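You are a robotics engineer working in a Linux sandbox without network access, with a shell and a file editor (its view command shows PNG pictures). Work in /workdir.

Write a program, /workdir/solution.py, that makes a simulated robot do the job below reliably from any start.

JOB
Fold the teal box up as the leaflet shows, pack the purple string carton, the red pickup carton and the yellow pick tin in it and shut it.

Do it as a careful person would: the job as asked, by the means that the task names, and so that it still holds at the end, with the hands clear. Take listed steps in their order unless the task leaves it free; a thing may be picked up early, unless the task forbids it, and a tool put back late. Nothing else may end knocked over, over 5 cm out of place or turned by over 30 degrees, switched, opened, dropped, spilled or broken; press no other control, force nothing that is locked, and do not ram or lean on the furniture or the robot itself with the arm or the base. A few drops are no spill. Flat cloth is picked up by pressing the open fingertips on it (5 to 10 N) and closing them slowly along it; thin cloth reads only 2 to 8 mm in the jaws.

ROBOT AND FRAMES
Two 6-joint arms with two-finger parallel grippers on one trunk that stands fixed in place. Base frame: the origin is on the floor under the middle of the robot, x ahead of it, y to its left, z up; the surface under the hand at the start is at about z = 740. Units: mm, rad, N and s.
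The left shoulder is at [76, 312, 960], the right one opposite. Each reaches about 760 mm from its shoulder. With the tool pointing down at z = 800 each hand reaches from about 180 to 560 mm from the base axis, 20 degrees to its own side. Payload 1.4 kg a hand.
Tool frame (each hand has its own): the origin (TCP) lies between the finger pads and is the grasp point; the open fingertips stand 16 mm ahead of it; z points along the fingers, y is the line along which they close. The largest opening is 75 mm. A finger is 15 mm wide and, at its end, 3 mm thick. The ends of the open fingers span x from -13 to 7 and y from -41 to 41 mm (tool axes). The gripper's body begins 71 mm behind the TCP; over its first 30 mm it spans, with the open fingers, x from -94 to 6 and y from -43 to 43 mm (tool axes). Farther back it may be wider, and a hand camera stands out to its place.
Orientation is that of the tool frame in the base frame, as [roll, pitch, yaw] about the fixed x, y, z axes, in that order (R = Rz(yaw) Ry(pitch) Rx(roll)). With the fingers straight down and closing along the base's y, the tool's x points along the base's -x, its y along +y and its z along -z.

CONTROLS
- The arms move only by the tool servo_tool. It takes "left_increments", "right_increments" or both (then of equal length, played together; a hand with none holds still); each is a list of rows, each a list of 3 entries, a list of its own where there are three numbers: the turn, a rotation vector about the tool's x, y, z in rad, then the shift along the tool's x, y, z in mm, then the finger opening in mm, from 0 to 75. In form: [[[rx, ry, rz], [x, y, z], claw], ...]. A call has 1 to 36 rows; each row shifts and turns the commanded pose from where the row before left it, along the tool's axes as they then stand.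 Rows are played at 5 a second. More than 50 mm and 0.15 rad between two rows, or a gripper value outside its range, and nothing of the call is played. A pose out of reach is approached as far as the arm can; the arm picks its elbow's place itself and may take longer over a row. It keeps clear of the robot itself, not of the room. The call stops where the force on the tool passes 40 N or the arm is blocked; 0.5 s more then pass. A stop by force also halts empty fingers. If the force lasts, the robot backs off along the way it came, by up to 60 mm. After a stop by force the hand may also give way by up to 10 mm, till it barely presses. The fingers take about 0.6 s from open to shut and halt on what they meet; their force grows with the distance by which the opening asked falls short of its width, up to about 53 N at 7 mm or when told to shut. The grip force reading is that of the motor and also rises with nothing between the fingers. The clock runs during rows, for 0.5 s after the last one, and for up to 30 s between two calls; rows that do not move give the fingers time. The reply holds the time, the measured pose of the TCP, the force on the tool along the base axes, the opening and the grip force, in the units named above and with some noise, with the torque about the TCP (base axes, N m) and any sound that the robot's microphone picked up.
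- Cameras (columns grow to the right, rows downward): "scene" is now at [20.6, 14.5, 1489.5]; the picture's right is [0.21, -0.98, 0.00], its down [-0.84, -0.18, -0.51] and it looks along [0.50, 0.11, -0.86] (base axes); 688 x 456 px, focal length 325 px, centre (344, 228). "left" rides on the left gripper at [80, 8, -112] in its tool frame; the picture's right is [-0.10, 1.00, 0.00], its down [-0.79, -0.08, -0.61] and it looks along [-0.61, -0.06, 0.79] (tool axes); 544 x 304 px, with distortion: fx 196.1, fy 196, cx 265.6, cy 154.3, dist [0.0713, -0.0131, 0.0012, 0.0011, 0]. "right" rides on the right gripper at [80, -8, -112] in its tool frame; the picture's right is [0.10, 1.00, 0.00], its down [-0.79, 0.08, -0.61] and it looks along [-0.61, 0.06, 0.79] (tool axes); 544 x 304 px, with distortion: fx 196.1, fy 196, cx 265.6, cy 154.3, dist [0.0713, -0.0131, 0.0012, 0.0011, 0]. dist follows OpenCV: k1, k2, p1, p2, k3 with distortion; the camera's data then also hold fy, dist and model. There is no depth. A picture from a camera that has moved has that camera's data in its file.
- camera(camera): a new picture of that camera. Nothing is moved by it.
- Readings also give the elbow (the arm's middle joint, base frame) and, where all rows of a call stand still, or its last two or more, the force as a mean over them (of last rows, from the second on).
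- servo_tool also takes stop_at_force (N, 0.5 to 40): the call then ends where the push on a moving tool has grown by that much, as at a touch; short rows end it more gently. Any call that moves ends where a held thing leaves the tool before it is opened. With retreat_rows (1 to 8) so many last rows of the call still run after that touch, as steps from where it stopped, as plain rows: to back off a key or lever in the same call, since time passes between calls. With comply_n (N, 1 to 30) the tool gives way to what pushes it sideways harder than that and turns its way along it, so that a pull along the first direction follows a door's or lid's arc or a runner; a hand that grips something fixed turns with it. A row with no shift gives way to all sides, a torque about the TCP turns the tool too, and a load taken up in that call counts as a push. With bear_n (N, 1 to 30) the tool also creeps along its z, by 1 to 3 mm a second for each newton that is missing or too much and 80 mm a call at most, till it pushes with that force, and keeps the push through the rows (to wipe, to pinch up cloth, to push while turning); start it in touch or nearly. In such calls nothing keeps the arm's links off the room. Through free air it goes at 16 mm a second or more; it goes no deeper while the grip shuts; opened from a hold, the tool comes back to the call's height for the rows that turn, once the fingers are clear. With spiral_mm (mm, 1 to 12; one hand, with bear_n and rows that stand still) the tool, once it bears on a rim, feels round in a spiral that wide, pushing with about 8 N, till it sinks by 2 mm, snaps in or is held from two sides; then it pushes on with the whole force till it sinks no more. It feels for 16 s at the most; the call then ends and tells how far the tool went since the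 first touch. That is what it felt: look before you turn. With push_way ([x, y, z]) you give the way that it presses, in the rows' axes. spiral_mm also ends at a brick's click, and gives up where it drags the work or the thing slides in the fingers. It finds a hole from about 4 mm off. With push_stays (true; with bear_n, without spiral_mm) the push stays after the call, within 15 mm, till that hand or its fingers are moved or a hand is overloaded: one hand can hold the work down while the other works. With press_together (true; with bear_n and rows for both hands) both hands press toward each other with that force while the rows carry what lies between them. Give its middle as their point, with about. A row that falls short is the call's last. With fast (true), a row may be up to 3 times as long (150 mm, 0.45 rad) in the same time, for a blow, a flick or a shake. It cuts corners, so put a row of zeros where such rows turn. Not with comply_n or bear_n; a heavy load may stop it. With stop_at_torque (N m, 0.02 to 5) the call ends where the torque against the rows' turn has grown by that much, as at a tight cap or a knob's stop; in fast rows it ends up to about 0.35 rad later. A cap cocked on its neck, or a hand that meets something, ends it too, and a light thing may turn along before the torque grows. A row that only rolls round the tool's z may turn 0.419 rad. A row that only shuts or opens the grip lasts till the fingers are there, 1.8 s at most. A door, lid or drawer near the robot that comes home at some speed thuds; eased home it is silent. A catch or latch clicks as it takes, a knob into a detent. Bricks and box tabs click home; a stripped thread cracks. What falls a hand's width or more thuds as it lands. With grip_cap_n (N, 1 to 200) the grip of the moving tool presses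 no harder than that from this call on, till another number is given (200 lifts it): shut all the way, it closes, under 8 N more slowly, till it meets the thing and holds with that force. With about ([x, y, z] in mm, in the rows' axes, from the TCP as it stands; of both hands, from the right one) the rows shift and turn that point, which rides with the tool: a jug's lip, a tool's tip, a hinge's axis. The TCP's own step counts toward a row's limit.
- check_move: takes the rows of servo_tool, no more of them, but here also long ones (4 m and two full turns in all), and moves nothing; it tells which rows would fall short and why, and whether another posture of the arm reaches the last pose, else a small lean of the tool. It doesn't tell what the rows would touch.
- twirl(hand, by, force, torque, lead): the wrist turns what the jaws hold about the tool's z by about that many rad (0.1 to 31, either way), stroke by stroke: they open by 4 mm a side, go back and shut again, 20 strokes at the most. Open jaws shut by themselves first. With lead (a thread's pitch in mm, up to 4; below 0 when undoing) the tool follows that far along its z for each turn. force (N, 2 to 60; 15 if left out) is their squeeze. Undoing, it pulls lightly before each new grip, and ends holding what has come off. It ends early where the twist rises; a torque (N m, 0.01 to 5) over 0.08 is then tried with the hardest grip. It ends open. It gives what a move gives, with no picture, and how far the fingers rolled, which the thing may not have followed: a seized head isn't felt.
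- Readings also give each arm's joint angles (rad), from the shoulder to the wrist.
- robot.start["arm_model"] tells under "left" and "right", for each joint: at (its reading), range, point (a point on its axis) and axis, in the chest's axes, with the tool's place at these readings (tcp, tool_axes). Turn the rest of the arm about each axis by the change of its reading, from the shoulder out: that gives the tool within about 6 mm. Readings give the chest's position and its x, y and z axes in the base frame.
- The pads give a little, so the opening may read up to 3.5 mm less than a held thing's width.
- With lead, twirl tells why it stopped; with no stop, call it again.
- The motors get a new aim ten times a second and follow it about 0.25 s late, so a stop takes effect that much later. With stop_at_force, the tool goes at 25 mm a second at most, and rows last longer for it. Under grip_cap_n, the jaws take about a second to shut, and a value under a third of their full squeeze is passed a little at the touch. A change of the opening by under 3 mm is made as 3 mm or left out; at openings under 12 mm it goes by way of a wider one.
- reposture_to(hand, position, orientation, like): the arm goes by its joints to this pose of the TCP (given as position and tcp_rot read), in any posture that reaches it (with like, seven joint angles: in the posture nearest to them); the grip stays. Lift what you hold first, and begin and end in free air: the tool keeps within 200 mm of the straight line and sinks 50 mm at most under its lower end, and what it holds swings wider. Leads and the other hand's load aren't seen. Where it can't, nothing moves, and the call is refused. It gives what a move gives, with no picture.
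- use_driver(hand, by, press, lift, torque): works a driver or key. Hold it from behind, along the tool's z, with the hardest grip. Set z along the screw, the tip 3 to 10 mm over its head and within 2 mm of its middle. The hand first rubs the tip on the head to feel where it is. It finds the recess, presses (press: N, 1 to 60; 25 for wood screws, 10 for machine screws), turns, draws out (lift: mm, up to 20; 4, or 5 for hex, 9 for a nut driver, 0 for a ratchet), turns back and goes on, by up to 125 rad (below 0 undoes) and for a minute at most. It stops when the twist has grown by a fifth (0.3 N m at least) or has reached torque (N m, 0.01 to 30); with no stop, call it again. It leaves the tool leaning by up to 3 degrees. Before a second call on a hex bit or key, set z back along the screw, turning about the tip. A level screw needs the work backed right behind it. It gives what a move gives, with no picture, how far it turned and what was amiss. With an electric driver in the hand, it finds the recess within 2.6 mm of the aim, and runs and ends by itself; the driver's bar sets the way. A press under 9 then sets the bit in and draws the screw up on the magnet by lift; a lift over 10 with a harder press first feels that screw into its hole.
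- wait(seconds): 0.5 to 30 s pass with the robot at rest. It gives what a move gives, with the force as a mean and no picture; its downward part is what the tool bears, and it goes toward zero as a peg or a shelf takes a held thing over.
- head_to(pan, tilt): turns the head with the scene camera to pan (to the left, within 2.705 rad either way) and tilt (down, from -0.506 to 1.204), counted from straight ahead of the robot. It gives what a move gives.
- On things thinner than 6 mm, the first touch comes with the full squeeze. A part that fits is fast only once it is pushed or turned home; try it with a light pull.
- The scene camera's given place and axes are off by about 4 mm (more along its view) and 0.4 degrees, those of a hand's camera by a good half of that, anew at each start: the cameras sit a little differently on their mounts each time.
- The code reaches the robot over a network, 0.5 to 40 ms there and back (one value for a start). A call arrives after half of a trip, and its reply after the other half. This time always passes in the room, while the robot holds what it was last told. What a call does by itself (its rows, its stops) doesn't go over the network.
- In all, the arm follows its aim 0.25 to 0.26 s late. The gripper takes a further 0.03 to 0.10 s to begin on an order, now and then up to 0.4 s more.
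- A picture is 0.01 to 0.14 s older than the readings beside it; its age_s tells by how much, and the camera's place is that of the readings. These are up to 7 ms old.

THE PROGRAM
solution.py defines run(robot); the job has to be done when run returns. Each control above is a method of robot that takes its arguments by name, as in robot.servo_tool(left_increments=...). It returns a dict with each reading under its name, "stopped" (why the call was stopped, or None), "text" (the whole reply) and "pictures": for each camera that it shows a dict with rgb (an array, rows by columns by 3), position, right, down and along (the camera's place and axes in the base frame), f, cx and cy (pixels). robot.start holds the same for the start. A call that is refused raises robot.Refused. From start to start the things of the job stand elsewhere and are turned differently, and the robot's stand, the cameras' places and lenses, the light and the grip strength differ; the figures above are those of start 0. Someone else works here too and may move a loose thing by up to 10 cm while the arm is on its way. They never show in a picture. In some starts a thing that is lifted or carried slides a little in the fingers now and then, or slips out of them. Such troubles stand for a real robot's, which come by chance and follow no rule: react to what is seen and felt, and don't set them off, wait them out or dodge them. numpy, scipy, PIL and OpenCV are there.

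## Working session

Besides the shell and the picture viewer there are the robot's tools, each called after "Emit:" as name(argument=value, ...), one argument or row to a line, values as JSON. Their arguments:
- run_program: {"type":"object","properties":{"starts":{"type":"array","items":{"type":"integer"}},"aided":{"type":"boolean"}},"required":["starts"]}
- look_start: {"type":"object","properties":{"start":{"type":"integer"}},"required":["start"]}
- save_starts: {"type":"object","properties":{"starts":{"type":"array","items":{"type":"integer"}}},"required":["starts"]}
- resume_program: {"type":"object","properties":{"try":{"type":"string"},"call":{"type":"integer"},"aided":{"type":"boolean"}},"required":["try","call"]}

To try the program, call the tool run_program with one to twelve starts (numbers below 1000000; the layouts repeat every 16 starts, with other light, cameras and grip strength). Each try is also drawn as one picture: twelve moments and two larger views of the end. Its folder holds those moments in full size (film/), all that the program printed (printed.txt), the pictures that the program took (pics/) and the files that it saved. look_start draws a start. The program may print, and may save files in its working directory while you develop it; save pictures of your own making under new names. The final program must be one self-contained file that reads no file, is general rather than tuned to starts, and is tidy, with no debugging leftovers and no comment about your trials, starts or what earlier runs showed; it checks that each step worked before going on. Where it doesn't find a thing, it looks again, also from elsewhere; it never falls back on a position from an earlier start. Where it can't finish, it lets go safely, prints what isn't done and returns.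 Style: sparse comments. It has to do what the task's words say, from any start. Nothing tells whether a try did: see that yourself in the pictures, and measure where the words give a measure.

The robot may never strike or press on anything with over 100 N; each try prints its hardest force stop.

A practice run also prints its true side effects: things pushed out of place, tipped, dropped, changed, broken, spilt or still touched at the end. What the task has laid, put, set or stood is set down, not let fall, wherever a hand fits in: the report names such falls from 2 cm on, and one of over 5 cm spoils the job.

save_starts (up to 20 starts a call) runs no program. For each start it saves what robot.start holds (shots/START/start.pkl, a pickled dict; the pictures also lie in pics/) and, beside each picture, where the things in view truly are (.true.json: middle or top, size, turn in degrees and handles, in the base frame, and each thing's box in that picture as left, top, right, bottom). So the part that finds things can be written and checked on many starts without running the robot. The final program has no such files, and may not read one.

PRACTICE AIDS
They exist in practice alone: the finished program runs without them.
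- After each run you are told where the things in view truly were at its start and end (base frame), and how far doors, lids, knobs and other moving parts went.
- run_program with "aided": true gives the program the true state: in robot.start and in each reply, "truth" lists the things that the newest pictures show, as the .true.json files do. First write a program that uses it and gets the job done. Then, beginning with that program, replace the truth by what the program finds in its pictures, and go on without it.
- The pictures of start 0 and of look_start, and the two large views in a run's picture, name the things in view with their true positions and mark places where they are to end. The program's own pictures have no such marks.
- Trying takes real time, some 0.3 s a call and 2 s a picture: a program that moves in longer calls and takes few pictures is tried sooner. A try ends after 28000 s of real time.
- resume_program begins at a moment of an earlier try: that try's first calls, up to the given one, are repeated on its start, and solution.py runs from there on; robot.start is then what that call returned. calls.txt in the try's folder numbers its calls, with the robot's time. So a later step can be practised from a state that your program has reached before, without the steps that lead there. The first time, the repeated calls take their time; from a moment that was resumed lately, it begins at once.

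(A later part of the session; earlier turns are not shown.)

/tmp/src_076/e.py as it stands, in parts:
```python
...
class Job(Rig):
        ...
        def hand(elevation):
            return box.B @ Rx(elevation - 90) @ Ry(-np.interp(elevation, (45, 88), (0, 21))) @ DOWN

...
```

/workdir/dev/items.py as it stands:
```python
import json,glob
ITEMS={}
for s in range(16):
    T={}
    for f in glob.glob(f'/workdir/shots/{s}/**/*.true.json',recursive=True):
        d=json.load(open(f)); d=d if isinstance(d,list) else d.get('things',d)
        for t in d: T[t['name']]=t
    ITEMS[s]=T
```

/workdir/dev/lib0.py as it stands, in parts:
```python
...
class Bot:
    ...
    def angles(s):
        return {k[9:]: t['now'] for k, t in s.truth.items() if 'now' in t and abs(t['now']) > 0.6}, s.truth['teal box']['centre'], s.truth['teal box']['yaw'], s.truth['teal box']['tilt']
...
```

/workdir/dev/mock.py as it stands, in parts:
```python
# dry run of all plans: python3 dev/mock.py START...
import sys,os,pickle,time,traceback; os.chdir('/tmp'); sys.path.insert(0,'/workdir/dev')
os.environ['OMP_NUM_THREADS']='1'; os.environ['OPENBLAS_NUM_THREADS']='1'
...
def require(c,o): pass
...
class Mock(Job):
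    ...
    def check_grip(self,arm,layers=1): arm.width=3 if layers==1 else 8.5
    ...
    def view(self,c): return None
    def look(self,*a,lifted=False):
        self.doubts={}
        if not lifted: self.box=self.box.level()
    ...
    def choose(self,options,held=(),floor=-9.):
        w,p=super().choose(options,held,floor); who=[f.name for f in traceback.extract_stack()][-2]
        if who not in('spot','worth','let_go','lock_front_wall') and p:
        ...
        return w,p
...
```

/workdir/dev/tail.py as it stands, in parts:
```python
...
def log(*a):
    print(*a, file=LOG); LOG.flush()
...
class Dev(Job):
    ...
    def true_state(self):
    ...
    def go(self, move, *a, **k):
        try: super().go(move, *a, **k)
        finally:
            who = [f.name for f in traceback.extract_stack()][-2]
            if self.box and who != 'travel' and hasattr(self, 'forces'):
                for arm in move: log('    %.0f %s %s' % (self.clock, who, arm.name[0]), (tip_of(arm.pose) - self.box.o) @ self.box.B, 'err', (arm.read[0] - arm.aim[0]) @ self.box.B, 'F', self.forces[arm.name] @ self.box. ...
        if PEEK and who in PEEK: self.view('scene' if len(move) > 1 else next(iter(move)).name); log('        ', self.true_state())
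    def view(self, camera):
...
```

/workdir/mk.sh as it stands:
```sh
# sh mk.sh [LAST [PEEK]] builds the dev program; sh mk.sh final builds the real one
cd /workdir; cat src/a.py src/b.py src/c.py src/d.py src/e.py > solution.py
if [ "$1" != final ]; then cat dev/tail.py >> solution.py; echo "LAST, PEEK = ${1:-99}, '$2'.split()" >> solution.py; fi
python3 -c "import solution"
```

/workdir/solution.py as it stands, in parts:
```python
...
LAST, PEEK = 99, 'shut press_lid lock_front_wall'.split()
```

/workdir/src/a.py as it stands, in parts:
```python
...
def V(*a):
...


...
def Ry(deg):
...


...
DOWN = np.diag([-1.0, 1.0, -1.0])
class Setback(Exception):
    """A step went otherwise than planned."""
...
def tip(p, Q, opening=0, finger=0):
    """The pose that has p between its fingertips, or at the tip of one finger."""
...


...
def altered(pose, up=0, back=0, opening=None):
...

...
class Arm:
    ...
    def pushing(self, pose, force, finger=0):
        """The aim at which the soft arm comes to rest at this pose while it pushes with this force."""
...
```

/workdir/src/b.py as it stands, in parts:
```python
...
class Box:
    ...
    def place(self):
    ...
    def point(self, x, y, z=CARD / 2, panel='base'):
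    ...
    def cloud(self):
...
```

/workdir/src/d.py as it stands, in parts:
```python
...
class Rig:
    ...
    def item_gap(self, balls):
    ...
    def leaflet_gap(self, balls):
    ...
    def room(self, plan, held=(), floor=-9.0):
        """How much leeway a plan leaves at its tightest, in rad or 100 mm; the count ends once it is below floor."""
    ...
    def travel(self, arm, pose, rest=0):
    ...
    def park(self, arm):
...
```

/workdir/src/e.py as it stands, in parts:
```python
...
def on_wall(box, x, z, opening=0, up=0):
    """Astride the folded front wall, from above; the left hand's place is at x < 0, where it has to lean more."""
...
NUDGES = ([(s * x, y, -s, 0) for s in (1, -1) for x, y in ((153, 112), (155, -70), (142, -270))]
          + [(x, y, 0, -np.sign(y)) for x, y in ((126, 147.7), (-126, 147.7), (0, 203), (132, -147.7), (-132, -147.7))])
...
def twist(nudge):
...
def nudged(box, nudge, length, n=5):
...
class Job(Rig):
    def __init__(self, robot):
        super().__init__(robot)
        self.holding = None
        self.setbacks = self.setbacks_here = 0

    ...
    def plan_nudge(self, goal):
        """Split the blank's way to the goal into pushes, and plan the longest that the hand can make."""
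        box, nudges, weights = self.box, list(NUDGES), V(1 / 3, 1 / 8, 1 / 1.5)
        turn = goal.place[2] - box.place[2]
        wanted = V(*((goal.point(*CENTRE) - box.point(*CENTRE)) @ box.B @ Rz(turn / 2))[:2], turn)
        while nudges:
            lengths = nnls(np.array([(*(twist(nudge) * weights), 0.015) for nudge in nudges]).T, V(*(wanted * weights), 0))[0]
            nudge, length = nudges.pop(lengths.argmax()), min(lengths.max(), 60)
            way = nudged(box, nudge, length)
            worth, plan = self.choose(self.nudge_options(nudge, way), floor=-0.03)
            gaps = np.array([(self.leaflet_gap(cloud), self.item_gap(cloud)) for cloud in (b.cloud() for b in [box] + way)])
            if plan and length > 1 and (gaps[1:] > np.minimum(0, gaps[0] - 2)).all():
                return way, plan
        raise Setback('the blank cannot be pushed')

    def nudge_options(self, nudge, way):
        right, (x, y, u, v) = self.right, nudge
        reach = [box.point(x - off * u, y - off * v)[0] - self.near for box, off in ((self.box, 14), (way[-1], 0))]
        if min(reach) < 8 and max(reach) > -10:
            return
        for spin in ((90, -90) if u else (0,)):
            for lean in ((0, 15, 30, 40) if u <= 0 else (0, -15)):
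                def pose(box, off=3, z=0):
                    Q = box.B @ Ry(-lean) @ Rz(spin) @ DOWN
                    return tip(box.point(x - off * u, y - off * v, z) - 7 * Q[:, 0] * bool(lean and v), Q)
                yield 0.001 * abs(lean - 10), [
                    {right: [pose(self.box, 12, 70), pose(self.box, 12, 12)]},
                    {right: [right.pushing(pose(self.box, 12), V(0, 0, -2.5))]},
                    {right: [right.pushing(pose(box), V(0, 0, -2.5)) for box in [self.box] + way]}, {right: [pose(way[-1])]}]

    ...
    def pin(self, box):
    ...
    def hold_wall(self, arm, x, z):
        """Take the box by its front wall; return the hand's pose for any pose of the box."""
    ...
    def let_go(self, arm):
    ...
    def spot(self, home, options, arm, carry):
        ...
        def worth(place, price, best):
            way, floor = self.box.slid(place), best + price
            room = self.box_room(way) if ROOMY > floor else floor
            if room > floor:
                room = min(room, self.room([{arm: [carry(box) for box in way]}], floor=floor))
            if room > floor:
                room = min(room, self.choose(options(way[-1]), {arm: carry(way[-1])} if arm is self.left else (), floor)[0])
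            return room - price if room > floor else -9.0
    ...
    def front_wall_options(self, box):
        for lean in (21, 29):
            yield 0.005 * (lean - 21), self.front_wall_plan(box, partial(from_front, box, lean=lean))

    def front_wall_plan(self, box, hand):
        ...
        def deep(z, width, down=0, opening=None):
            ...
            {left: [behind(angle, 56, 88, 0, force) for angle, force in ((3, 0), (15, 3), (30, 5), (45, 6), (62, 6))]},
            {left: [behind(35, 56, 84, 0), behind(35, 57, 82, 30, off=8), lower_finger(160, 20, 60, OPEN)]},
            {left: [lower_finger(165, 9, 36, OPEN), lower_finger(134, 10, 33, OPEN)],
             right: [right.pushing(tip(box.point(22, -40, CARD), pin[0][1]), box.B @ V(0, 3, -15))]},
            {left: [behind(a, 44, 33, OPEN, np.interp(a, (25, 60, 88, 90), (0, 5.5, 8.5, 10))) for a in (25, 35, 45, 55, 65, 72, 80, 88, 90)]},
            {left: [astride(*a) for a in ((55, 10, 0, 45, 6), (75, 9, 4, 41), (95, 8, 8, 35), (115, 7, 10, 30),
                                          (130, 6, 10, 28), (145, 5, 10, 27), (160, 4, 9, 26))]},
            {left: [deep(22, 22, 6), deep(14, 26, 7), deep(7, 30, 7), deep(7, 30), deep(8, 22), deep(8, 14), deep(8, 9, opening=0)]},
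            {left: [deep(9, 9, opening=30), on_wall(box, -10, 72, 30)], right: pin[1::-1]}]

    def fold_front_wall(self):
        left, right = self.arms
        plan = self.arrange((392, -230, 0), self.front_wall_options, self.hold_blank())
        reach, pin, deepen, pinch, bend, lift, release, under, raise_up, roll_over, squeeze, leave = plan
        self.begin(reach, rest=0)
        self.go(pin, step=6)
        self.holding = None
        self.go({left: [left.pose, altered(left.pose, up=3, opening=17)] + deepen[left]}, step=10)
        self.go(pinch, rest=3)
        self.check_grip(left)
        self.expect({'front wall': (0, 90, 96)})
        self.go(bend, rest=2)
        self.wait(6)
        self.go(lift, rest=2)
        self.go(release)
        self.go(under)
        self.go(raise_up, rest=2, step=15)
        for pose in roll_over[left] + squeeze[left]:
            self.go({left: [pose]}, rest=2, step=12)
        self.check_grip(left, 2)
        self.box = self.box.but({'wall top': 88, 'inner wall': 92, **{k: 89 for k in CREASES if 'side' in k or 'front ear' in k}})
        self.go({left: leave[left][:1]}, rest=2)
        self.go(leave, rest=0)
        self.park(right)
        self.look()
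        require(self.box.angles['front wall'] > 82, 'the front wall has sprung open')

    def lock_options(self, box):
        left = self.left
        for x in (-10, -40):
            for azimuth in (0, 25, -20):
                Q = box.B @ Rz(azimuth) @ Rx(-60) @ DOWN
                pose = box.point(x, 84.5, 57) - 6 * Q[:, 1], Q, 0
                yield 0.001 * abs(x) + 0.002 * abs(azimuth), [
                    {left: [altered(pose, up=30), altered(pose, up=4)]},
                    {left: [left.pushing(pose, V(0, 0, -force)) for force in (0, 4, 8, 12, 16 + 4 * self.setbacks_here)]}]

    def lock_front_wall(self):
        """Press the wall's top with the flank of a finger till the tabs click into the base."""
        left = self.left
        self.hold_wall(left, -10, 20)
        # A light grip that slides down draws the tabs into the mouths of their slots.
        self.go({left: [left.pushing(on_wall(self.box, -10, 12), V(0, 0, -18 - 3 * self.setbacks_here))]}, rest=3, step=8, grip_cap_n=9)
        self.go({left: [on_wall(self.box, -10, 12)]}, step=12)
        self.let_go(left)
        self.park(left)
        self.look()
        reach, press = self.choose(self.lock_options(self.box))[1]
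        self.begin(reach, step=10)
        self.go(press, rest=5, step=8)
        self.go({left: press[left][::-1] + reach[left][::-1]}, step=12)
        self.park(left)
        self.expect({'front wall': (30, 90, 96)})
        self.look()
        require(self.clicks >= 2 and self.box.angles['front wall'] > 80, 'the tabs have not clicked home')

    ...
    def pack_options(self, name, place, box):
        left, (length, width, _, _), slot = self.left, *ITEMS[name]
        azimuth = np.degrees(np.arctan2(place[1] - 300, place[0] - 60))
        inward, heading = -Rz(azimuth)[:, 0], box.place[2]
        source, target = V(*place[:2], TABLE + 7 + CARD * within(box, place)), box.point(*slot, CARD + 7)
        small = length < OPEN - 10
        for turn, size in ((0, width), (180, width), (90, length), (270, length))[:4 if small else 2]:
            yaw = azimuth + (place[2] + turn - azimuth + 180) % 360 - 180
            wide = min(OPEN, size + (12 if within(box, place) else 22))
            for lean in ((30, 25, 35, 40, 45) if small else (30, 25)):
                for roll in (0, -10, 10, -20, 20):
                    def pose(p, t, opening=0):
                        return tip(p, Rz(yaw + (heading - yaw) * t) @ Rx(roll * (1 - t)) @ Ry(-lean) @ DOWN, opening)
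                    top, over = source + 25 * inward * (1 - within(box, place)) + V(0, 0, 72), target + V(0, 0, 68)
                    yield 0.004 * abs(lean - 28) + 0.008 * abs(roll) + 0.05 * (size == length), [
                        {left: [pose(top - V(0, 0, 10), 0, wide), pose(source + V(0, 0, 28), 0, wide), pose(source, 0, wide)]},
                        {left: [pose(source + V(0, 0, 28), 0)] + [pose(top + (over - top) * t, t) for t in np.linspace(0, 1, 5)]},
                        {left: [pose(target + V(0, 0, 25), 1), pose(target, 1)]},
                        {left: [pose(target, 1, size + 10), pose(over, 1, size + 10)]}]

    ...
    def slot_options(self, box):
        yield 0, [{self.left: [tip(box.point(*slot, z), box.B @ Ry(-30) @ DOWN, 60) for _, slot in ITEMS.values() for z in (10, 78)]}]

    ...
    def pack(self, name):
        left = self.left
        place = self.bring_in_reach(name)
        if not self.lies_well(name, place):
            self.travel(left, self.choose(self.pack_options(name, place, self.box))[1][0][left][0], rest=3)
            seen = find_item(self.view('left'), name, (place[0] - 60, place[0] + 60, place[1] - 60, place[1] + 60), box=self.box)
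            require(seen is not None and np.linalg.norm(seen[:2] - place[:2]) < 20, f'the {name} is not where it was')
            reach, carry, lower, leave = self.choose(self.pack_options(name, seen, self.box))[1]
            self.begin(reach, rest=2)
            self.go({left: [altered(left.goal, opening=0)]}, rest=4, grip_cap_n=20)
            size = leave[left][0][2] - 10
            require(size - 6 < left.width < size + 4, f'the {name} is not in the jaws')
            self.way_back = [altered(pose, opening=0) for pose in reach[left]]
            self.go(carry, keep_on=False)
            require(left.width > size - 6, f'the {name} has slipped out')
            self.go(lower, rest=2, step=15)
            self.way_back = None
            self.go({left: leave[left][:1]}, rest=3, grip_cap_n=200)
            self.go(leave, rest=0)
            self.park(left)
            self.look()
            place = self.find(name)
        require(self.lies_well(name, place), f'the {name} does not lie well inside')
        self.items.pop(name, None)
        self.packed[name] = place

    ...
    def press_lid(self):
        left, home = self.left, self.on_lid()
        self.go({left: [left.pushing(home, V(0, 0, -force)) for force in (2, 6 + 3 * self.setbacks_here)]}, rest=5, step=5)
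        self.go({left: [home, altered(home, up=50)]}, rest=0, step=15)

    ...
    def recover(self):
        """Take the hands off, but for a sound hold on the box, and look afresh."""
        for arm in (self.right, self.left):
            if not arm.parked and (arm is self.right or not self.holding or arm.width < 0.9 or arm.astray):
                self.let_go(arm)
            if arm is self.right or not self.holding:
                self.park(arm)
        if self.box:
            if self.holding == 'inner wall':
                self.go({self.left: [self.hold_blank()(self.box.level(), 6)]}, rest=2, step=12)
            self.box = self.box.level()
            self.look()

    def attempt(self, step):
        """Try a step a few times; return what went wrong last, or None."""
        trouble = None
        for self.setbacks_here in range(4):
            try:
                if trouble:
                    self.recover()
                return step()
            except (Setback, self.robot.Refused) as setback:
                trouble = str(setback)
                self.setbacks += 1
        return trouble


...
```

```bash
cd /workdir; cat > /tmp/e1.py <<'E'
import sys; sys.path.insert(0,'/workdir/dev'); from sub import *
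sub('e',"(place[0] - 60, place[0] + 60, place[1] - 60, place[1] + 60)","(place[0] - 90, place[0] + 90, place[1] - 90, place[1] + 90)",
"            self.go(carry, keep_on=False)\n","            self.go(carry)\n",
"        self.holding = None\n        self.setbacks =","        self.holding = self.way_back = None\n        self.setbacks =",
'''        """Take the hands off, but for a sound hold on the box, and look afresh."""
''','''        """Put back what is carried, take the hands off, but for a sound hold on the box, and look afresh."""
        way_back, self.way_back = self.way_back, None
        if way_back and self.left.width > 30:
            self.go({self.left: [altered(self.left.pose, up=way_back[0][0][2] + 10 - self.left.pose[0][2], opening=0)] + way_back}, rest=2, step=20)
''',"for self.setbacks_here in range(4):","for self.setbacks_here in range(5):",
"16 + 4 * self.setbacks_here","16 + 2 * self.setbacks_here","(2, 6 + 3 * self.setbacks_here","(2, 6 + 2 * self.setbacks_here",
"self.room([{arm: [carry(box) for box in way]}], floor=floor)","self.room([{arm: [carry(box) for box in way[2:]]}], floor=floor)",
"for lean in ((30, 25, 35, 40, 45) if small else (30, 25)):","for lean in ((30, 25) if slot[0] > 0 else (30, 25, 35, 40, 45)):",
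"box.B @ Ry(-30) @ DOWN, 60)","box.B @ Ry(-30 if slot[0] > 0 else -35) @ DOWN, 60)",
"""            yield 0.005 * (lean - 21), self.front_wall_plan(box, partial(from_front, box, lean=lean))
""","""            hand = partial(from_front, box, lean=lean)
            yield 0.005 * (lean - 21), self.front_wall_plan(box, hand) + self.seating_plan(box, hand)
""",
"""            {left: [deep(9, 9, opening=30), on_wall(box, -10, 72, 30)], right: pin[1::-1]}]
""","""            {left: [deep(9, 9, opening=24)], right: pin[1::-1]}]

    def seating_plan(self, box, hand):
        def pose(z, opening=0):
            return tip(box.point(-5, 88.2, z), hand(88), opening)
        return [{self.left: moves} for moves in ([pose(21, 24)], [pose(21)], [self.left.pushing(pose(13), V(0, 0, -17))],
                                                 [pose(13)], [pose(13, 30)], [on_wall(box, -10, 72, 30)])]

    def seat_tabs(self, plan):
        \"\"\"A light grip that slides down the folded wall draws the tabs into the mouths of their slots.\"\"\"
        astride, shut, slide, ease, release, leave = plan
        self.go(astride)
        self.go(shut, rest=4)
        self.check_grip(self.left, 2)
        self.go(slide, rest=3, step=8, grip_cap_n=9)
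        self.go(ease, step=12)
        self.go(release, rest=2, grip_cap_n=200)
        self.go(leave, rest=0)
        for arm in self.arms:
            self.park(arm)
        self.look()
""",
"roll_over, squeeze, leave = plan","roll_over, squeeze, unpin, *seating = plan",
"""        self.go({left: leave[left][:1]}, rest=2)
        self.go(leave, rest=0)
        self.park(right)
        self.look()
        require(self.box.angles['front wall'] > 82""","""        self.go({left: unpin[left]}, rest=2)
        self.go(unpin, rest=0)
        self.park(right)
        self.seat_tabs(seating)
        require(self.box.angles['front wall'] > 82""",
"""        self.hold_wall(left, -10, 20)
        # A light grip that slides down draws the tabs into the mouths of their slots.
        self.go({left: [left.pushing(on_wall(self.box, -10, 12), V(0, 0, -18 - 3 * self.setbacks_here))]}, rest=3, step=8, grip_cap_n=9)
        self.go({left: [on_wall(self.box, -10, 12)]}, step=12)
        self.let_go(left)
        self.park(left)
        self.look()
""","""        if self.setbacks_here:
            self.travel(left, on_wall(self.box, -10, 72, 30))
            self.seat_tabs(self.choose((0, self.seating_plan(self.box, partial(from_front, self.box, lean=lean))) for lean in (21, 29))[1])
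""",
"""        box, nudges, weights = self.box, list(NUDGES), V(1 / 3, 1 / 8, 1 / 1.5)
""","""        box, weights = self.box, V(1 / 3, 1 / 8, 1 / 1.5)
""")
cut('e',"        while nudges:","    def nudge_options","""        for floor in (0.04, -0.03):
            nudges = list(NUDGES)
            while nudges:
                lengths = nnls(np.array([(*(twist(nudge) * weights), 0.015) for nudge in nudges]).T, V(*(wanted * weights), 0))[0]
                nudge, length = nudges.pop(lengths.argmax()), min(lengths.max(), 60)
                way = nudged(box, nudge, length)
                worth, plan = self.choose(self.nudge_options(nudge, way), floor=floor)
                gaps = np.array([(self.leaflet_gap(cloud), self.item_gap(cloud)) for cloud in (b.cloud() for b in [box] + way)])
                if plan and length > 3 and (gaps[1:] > np.minimum(0, gaps[0] - 2)).all():
                    return way, plan
        raise Setback('the blank cannot be pushed')

""")
sub('dev/tail.py',"        if PEEK and who in PEEK: self.view('scene' if len(move) > 1 else next(iter(move)).name); log('        ', self.true_state())",
"        if PEEK and who in PEEK: self.view('scene'); log('        ', self.true_state())")
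E
python3 /tmp/e1.py;  sh mk.sh 99 "shut press_lid seat_tabs"; cat > mock.sh <<'E'
cd /workdir; (python3 dev/mock.py 0 1 2 3 4 5 6 7 > /tmp/m1.txt 2>&1 &  python3 dev/mock.py 8 9 10 11 12 13 14 15 > /tmp/m2.txt 2>&1; wait); cat /tmp/m1.txt /tmp/m2.txt | awk '/===/{s=$3} /FAIL|@|Error|margin| r0.0[0-6]/{print s": "$0}' | cut -c1-${1:-190}
E
sh mock.sh;  cat /tmp/m1.txt /tmp/m2.txt | grep "^2 lay" | cut -c40-190
```

```text
3: 5 take hold of the blank | 77s cpu 1 | [ 325. -272.    1.] take_hold w-0.05 r0.05
4: 24 pack the yellow pick t | 633s cpu 1 | [ 365. -165.  -20.] bring_in_reach w-0.04 r0.06; pack w-0.04 r0.06; pack w-0.04 r0.06
. -125.   -0.] [444. -96. -14.]; [ 430. -125.   -7.]; [ 436. -126.   -3.]; [ 424. -125.   -0.]
. -196.   -0.] [ 379. -180.   -8.]; [ 377. -195.   -8.]; [ 385. -196.   -3.]; [ 374. -196.   -0.]
. -244.    1.] plan_nudge w0.20 r0.20; plan_nudge w0.20 r0.20; [ 355. -246.   -6.]; [ 325. -244.    1.]
. -261.   -0.] [ 461. -264.   -9.]; [ 425. -261.   -0.]
. -261.   -2.] [ 400. -263.   -8.]; [ 373. -261.   -2.]
. -218.   -1.] [ 329. -218.   -1.]
 -90.   1.] [370. -75.   9.]; [376. -89.   5.]; [369. -90.   1.]
. -196.    1.] [ 470. -196.    1.]
. -156.    0.] plan_nudge w0.18 r0.20; [ 483. -145.    9.]; [ 423. -155.   10.]; [ 412. -156.    3.]; [ 424. -156.    0.]
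. -137.   -0.] [ 437. -137.  -11.]; [ 446. -138.   -5.]; [ 424. -137.   -0.]
. -273.    4.] [ 403. -273.   -2.]; [ 380. -273.    4.]
. -102.   -2.] [ 371. -102.   -2.]
. -140.   -1.] [ 370. -111.    9.]; [ 381. -140.    2.]; [ 377. -140.   -1.]
. -182.    3.] [ 407. -182.   -4.]; [ 378. -182.    3.]
. -174.    0.] plan_nudge w0.20 r0.20; [ 456. -174.    7.]; [ 440. -175.   -3.]; [ 424. -174.    0.]
```

```bash
cd /workdir; ls; ls runs | tail -10; wc -l src/*.py; cat mk.sh
```

```text
dev
lg.sh
log.txt
mk.sh
mock.sh
pics
runs
shots
solution.py
src
start0
072_start0
073_start0
074_start0
075_start0
076_start1
076_start11
076_start3
076_start5
076_start6
076_start8
  234 src/a.py
  300 src/b.py
  105 src/c.py
  208 src/d.py
  880 src/e.py
 1727 total
# sh mk.sh [LAST [PEEK]] builds the dev program; sh mk.sh final builds the real one
cd /workdir; cat src/a.py src/b.py src/c.py src/d.py src/e.py > solution.py
if [ "$1" != final ]; then cat dev/tail.py >> solution.py; echo "LAST, PEEK = ${1:-99}, '$2'.split()" >> solution.py; fi
python3 -c "import solution"
```

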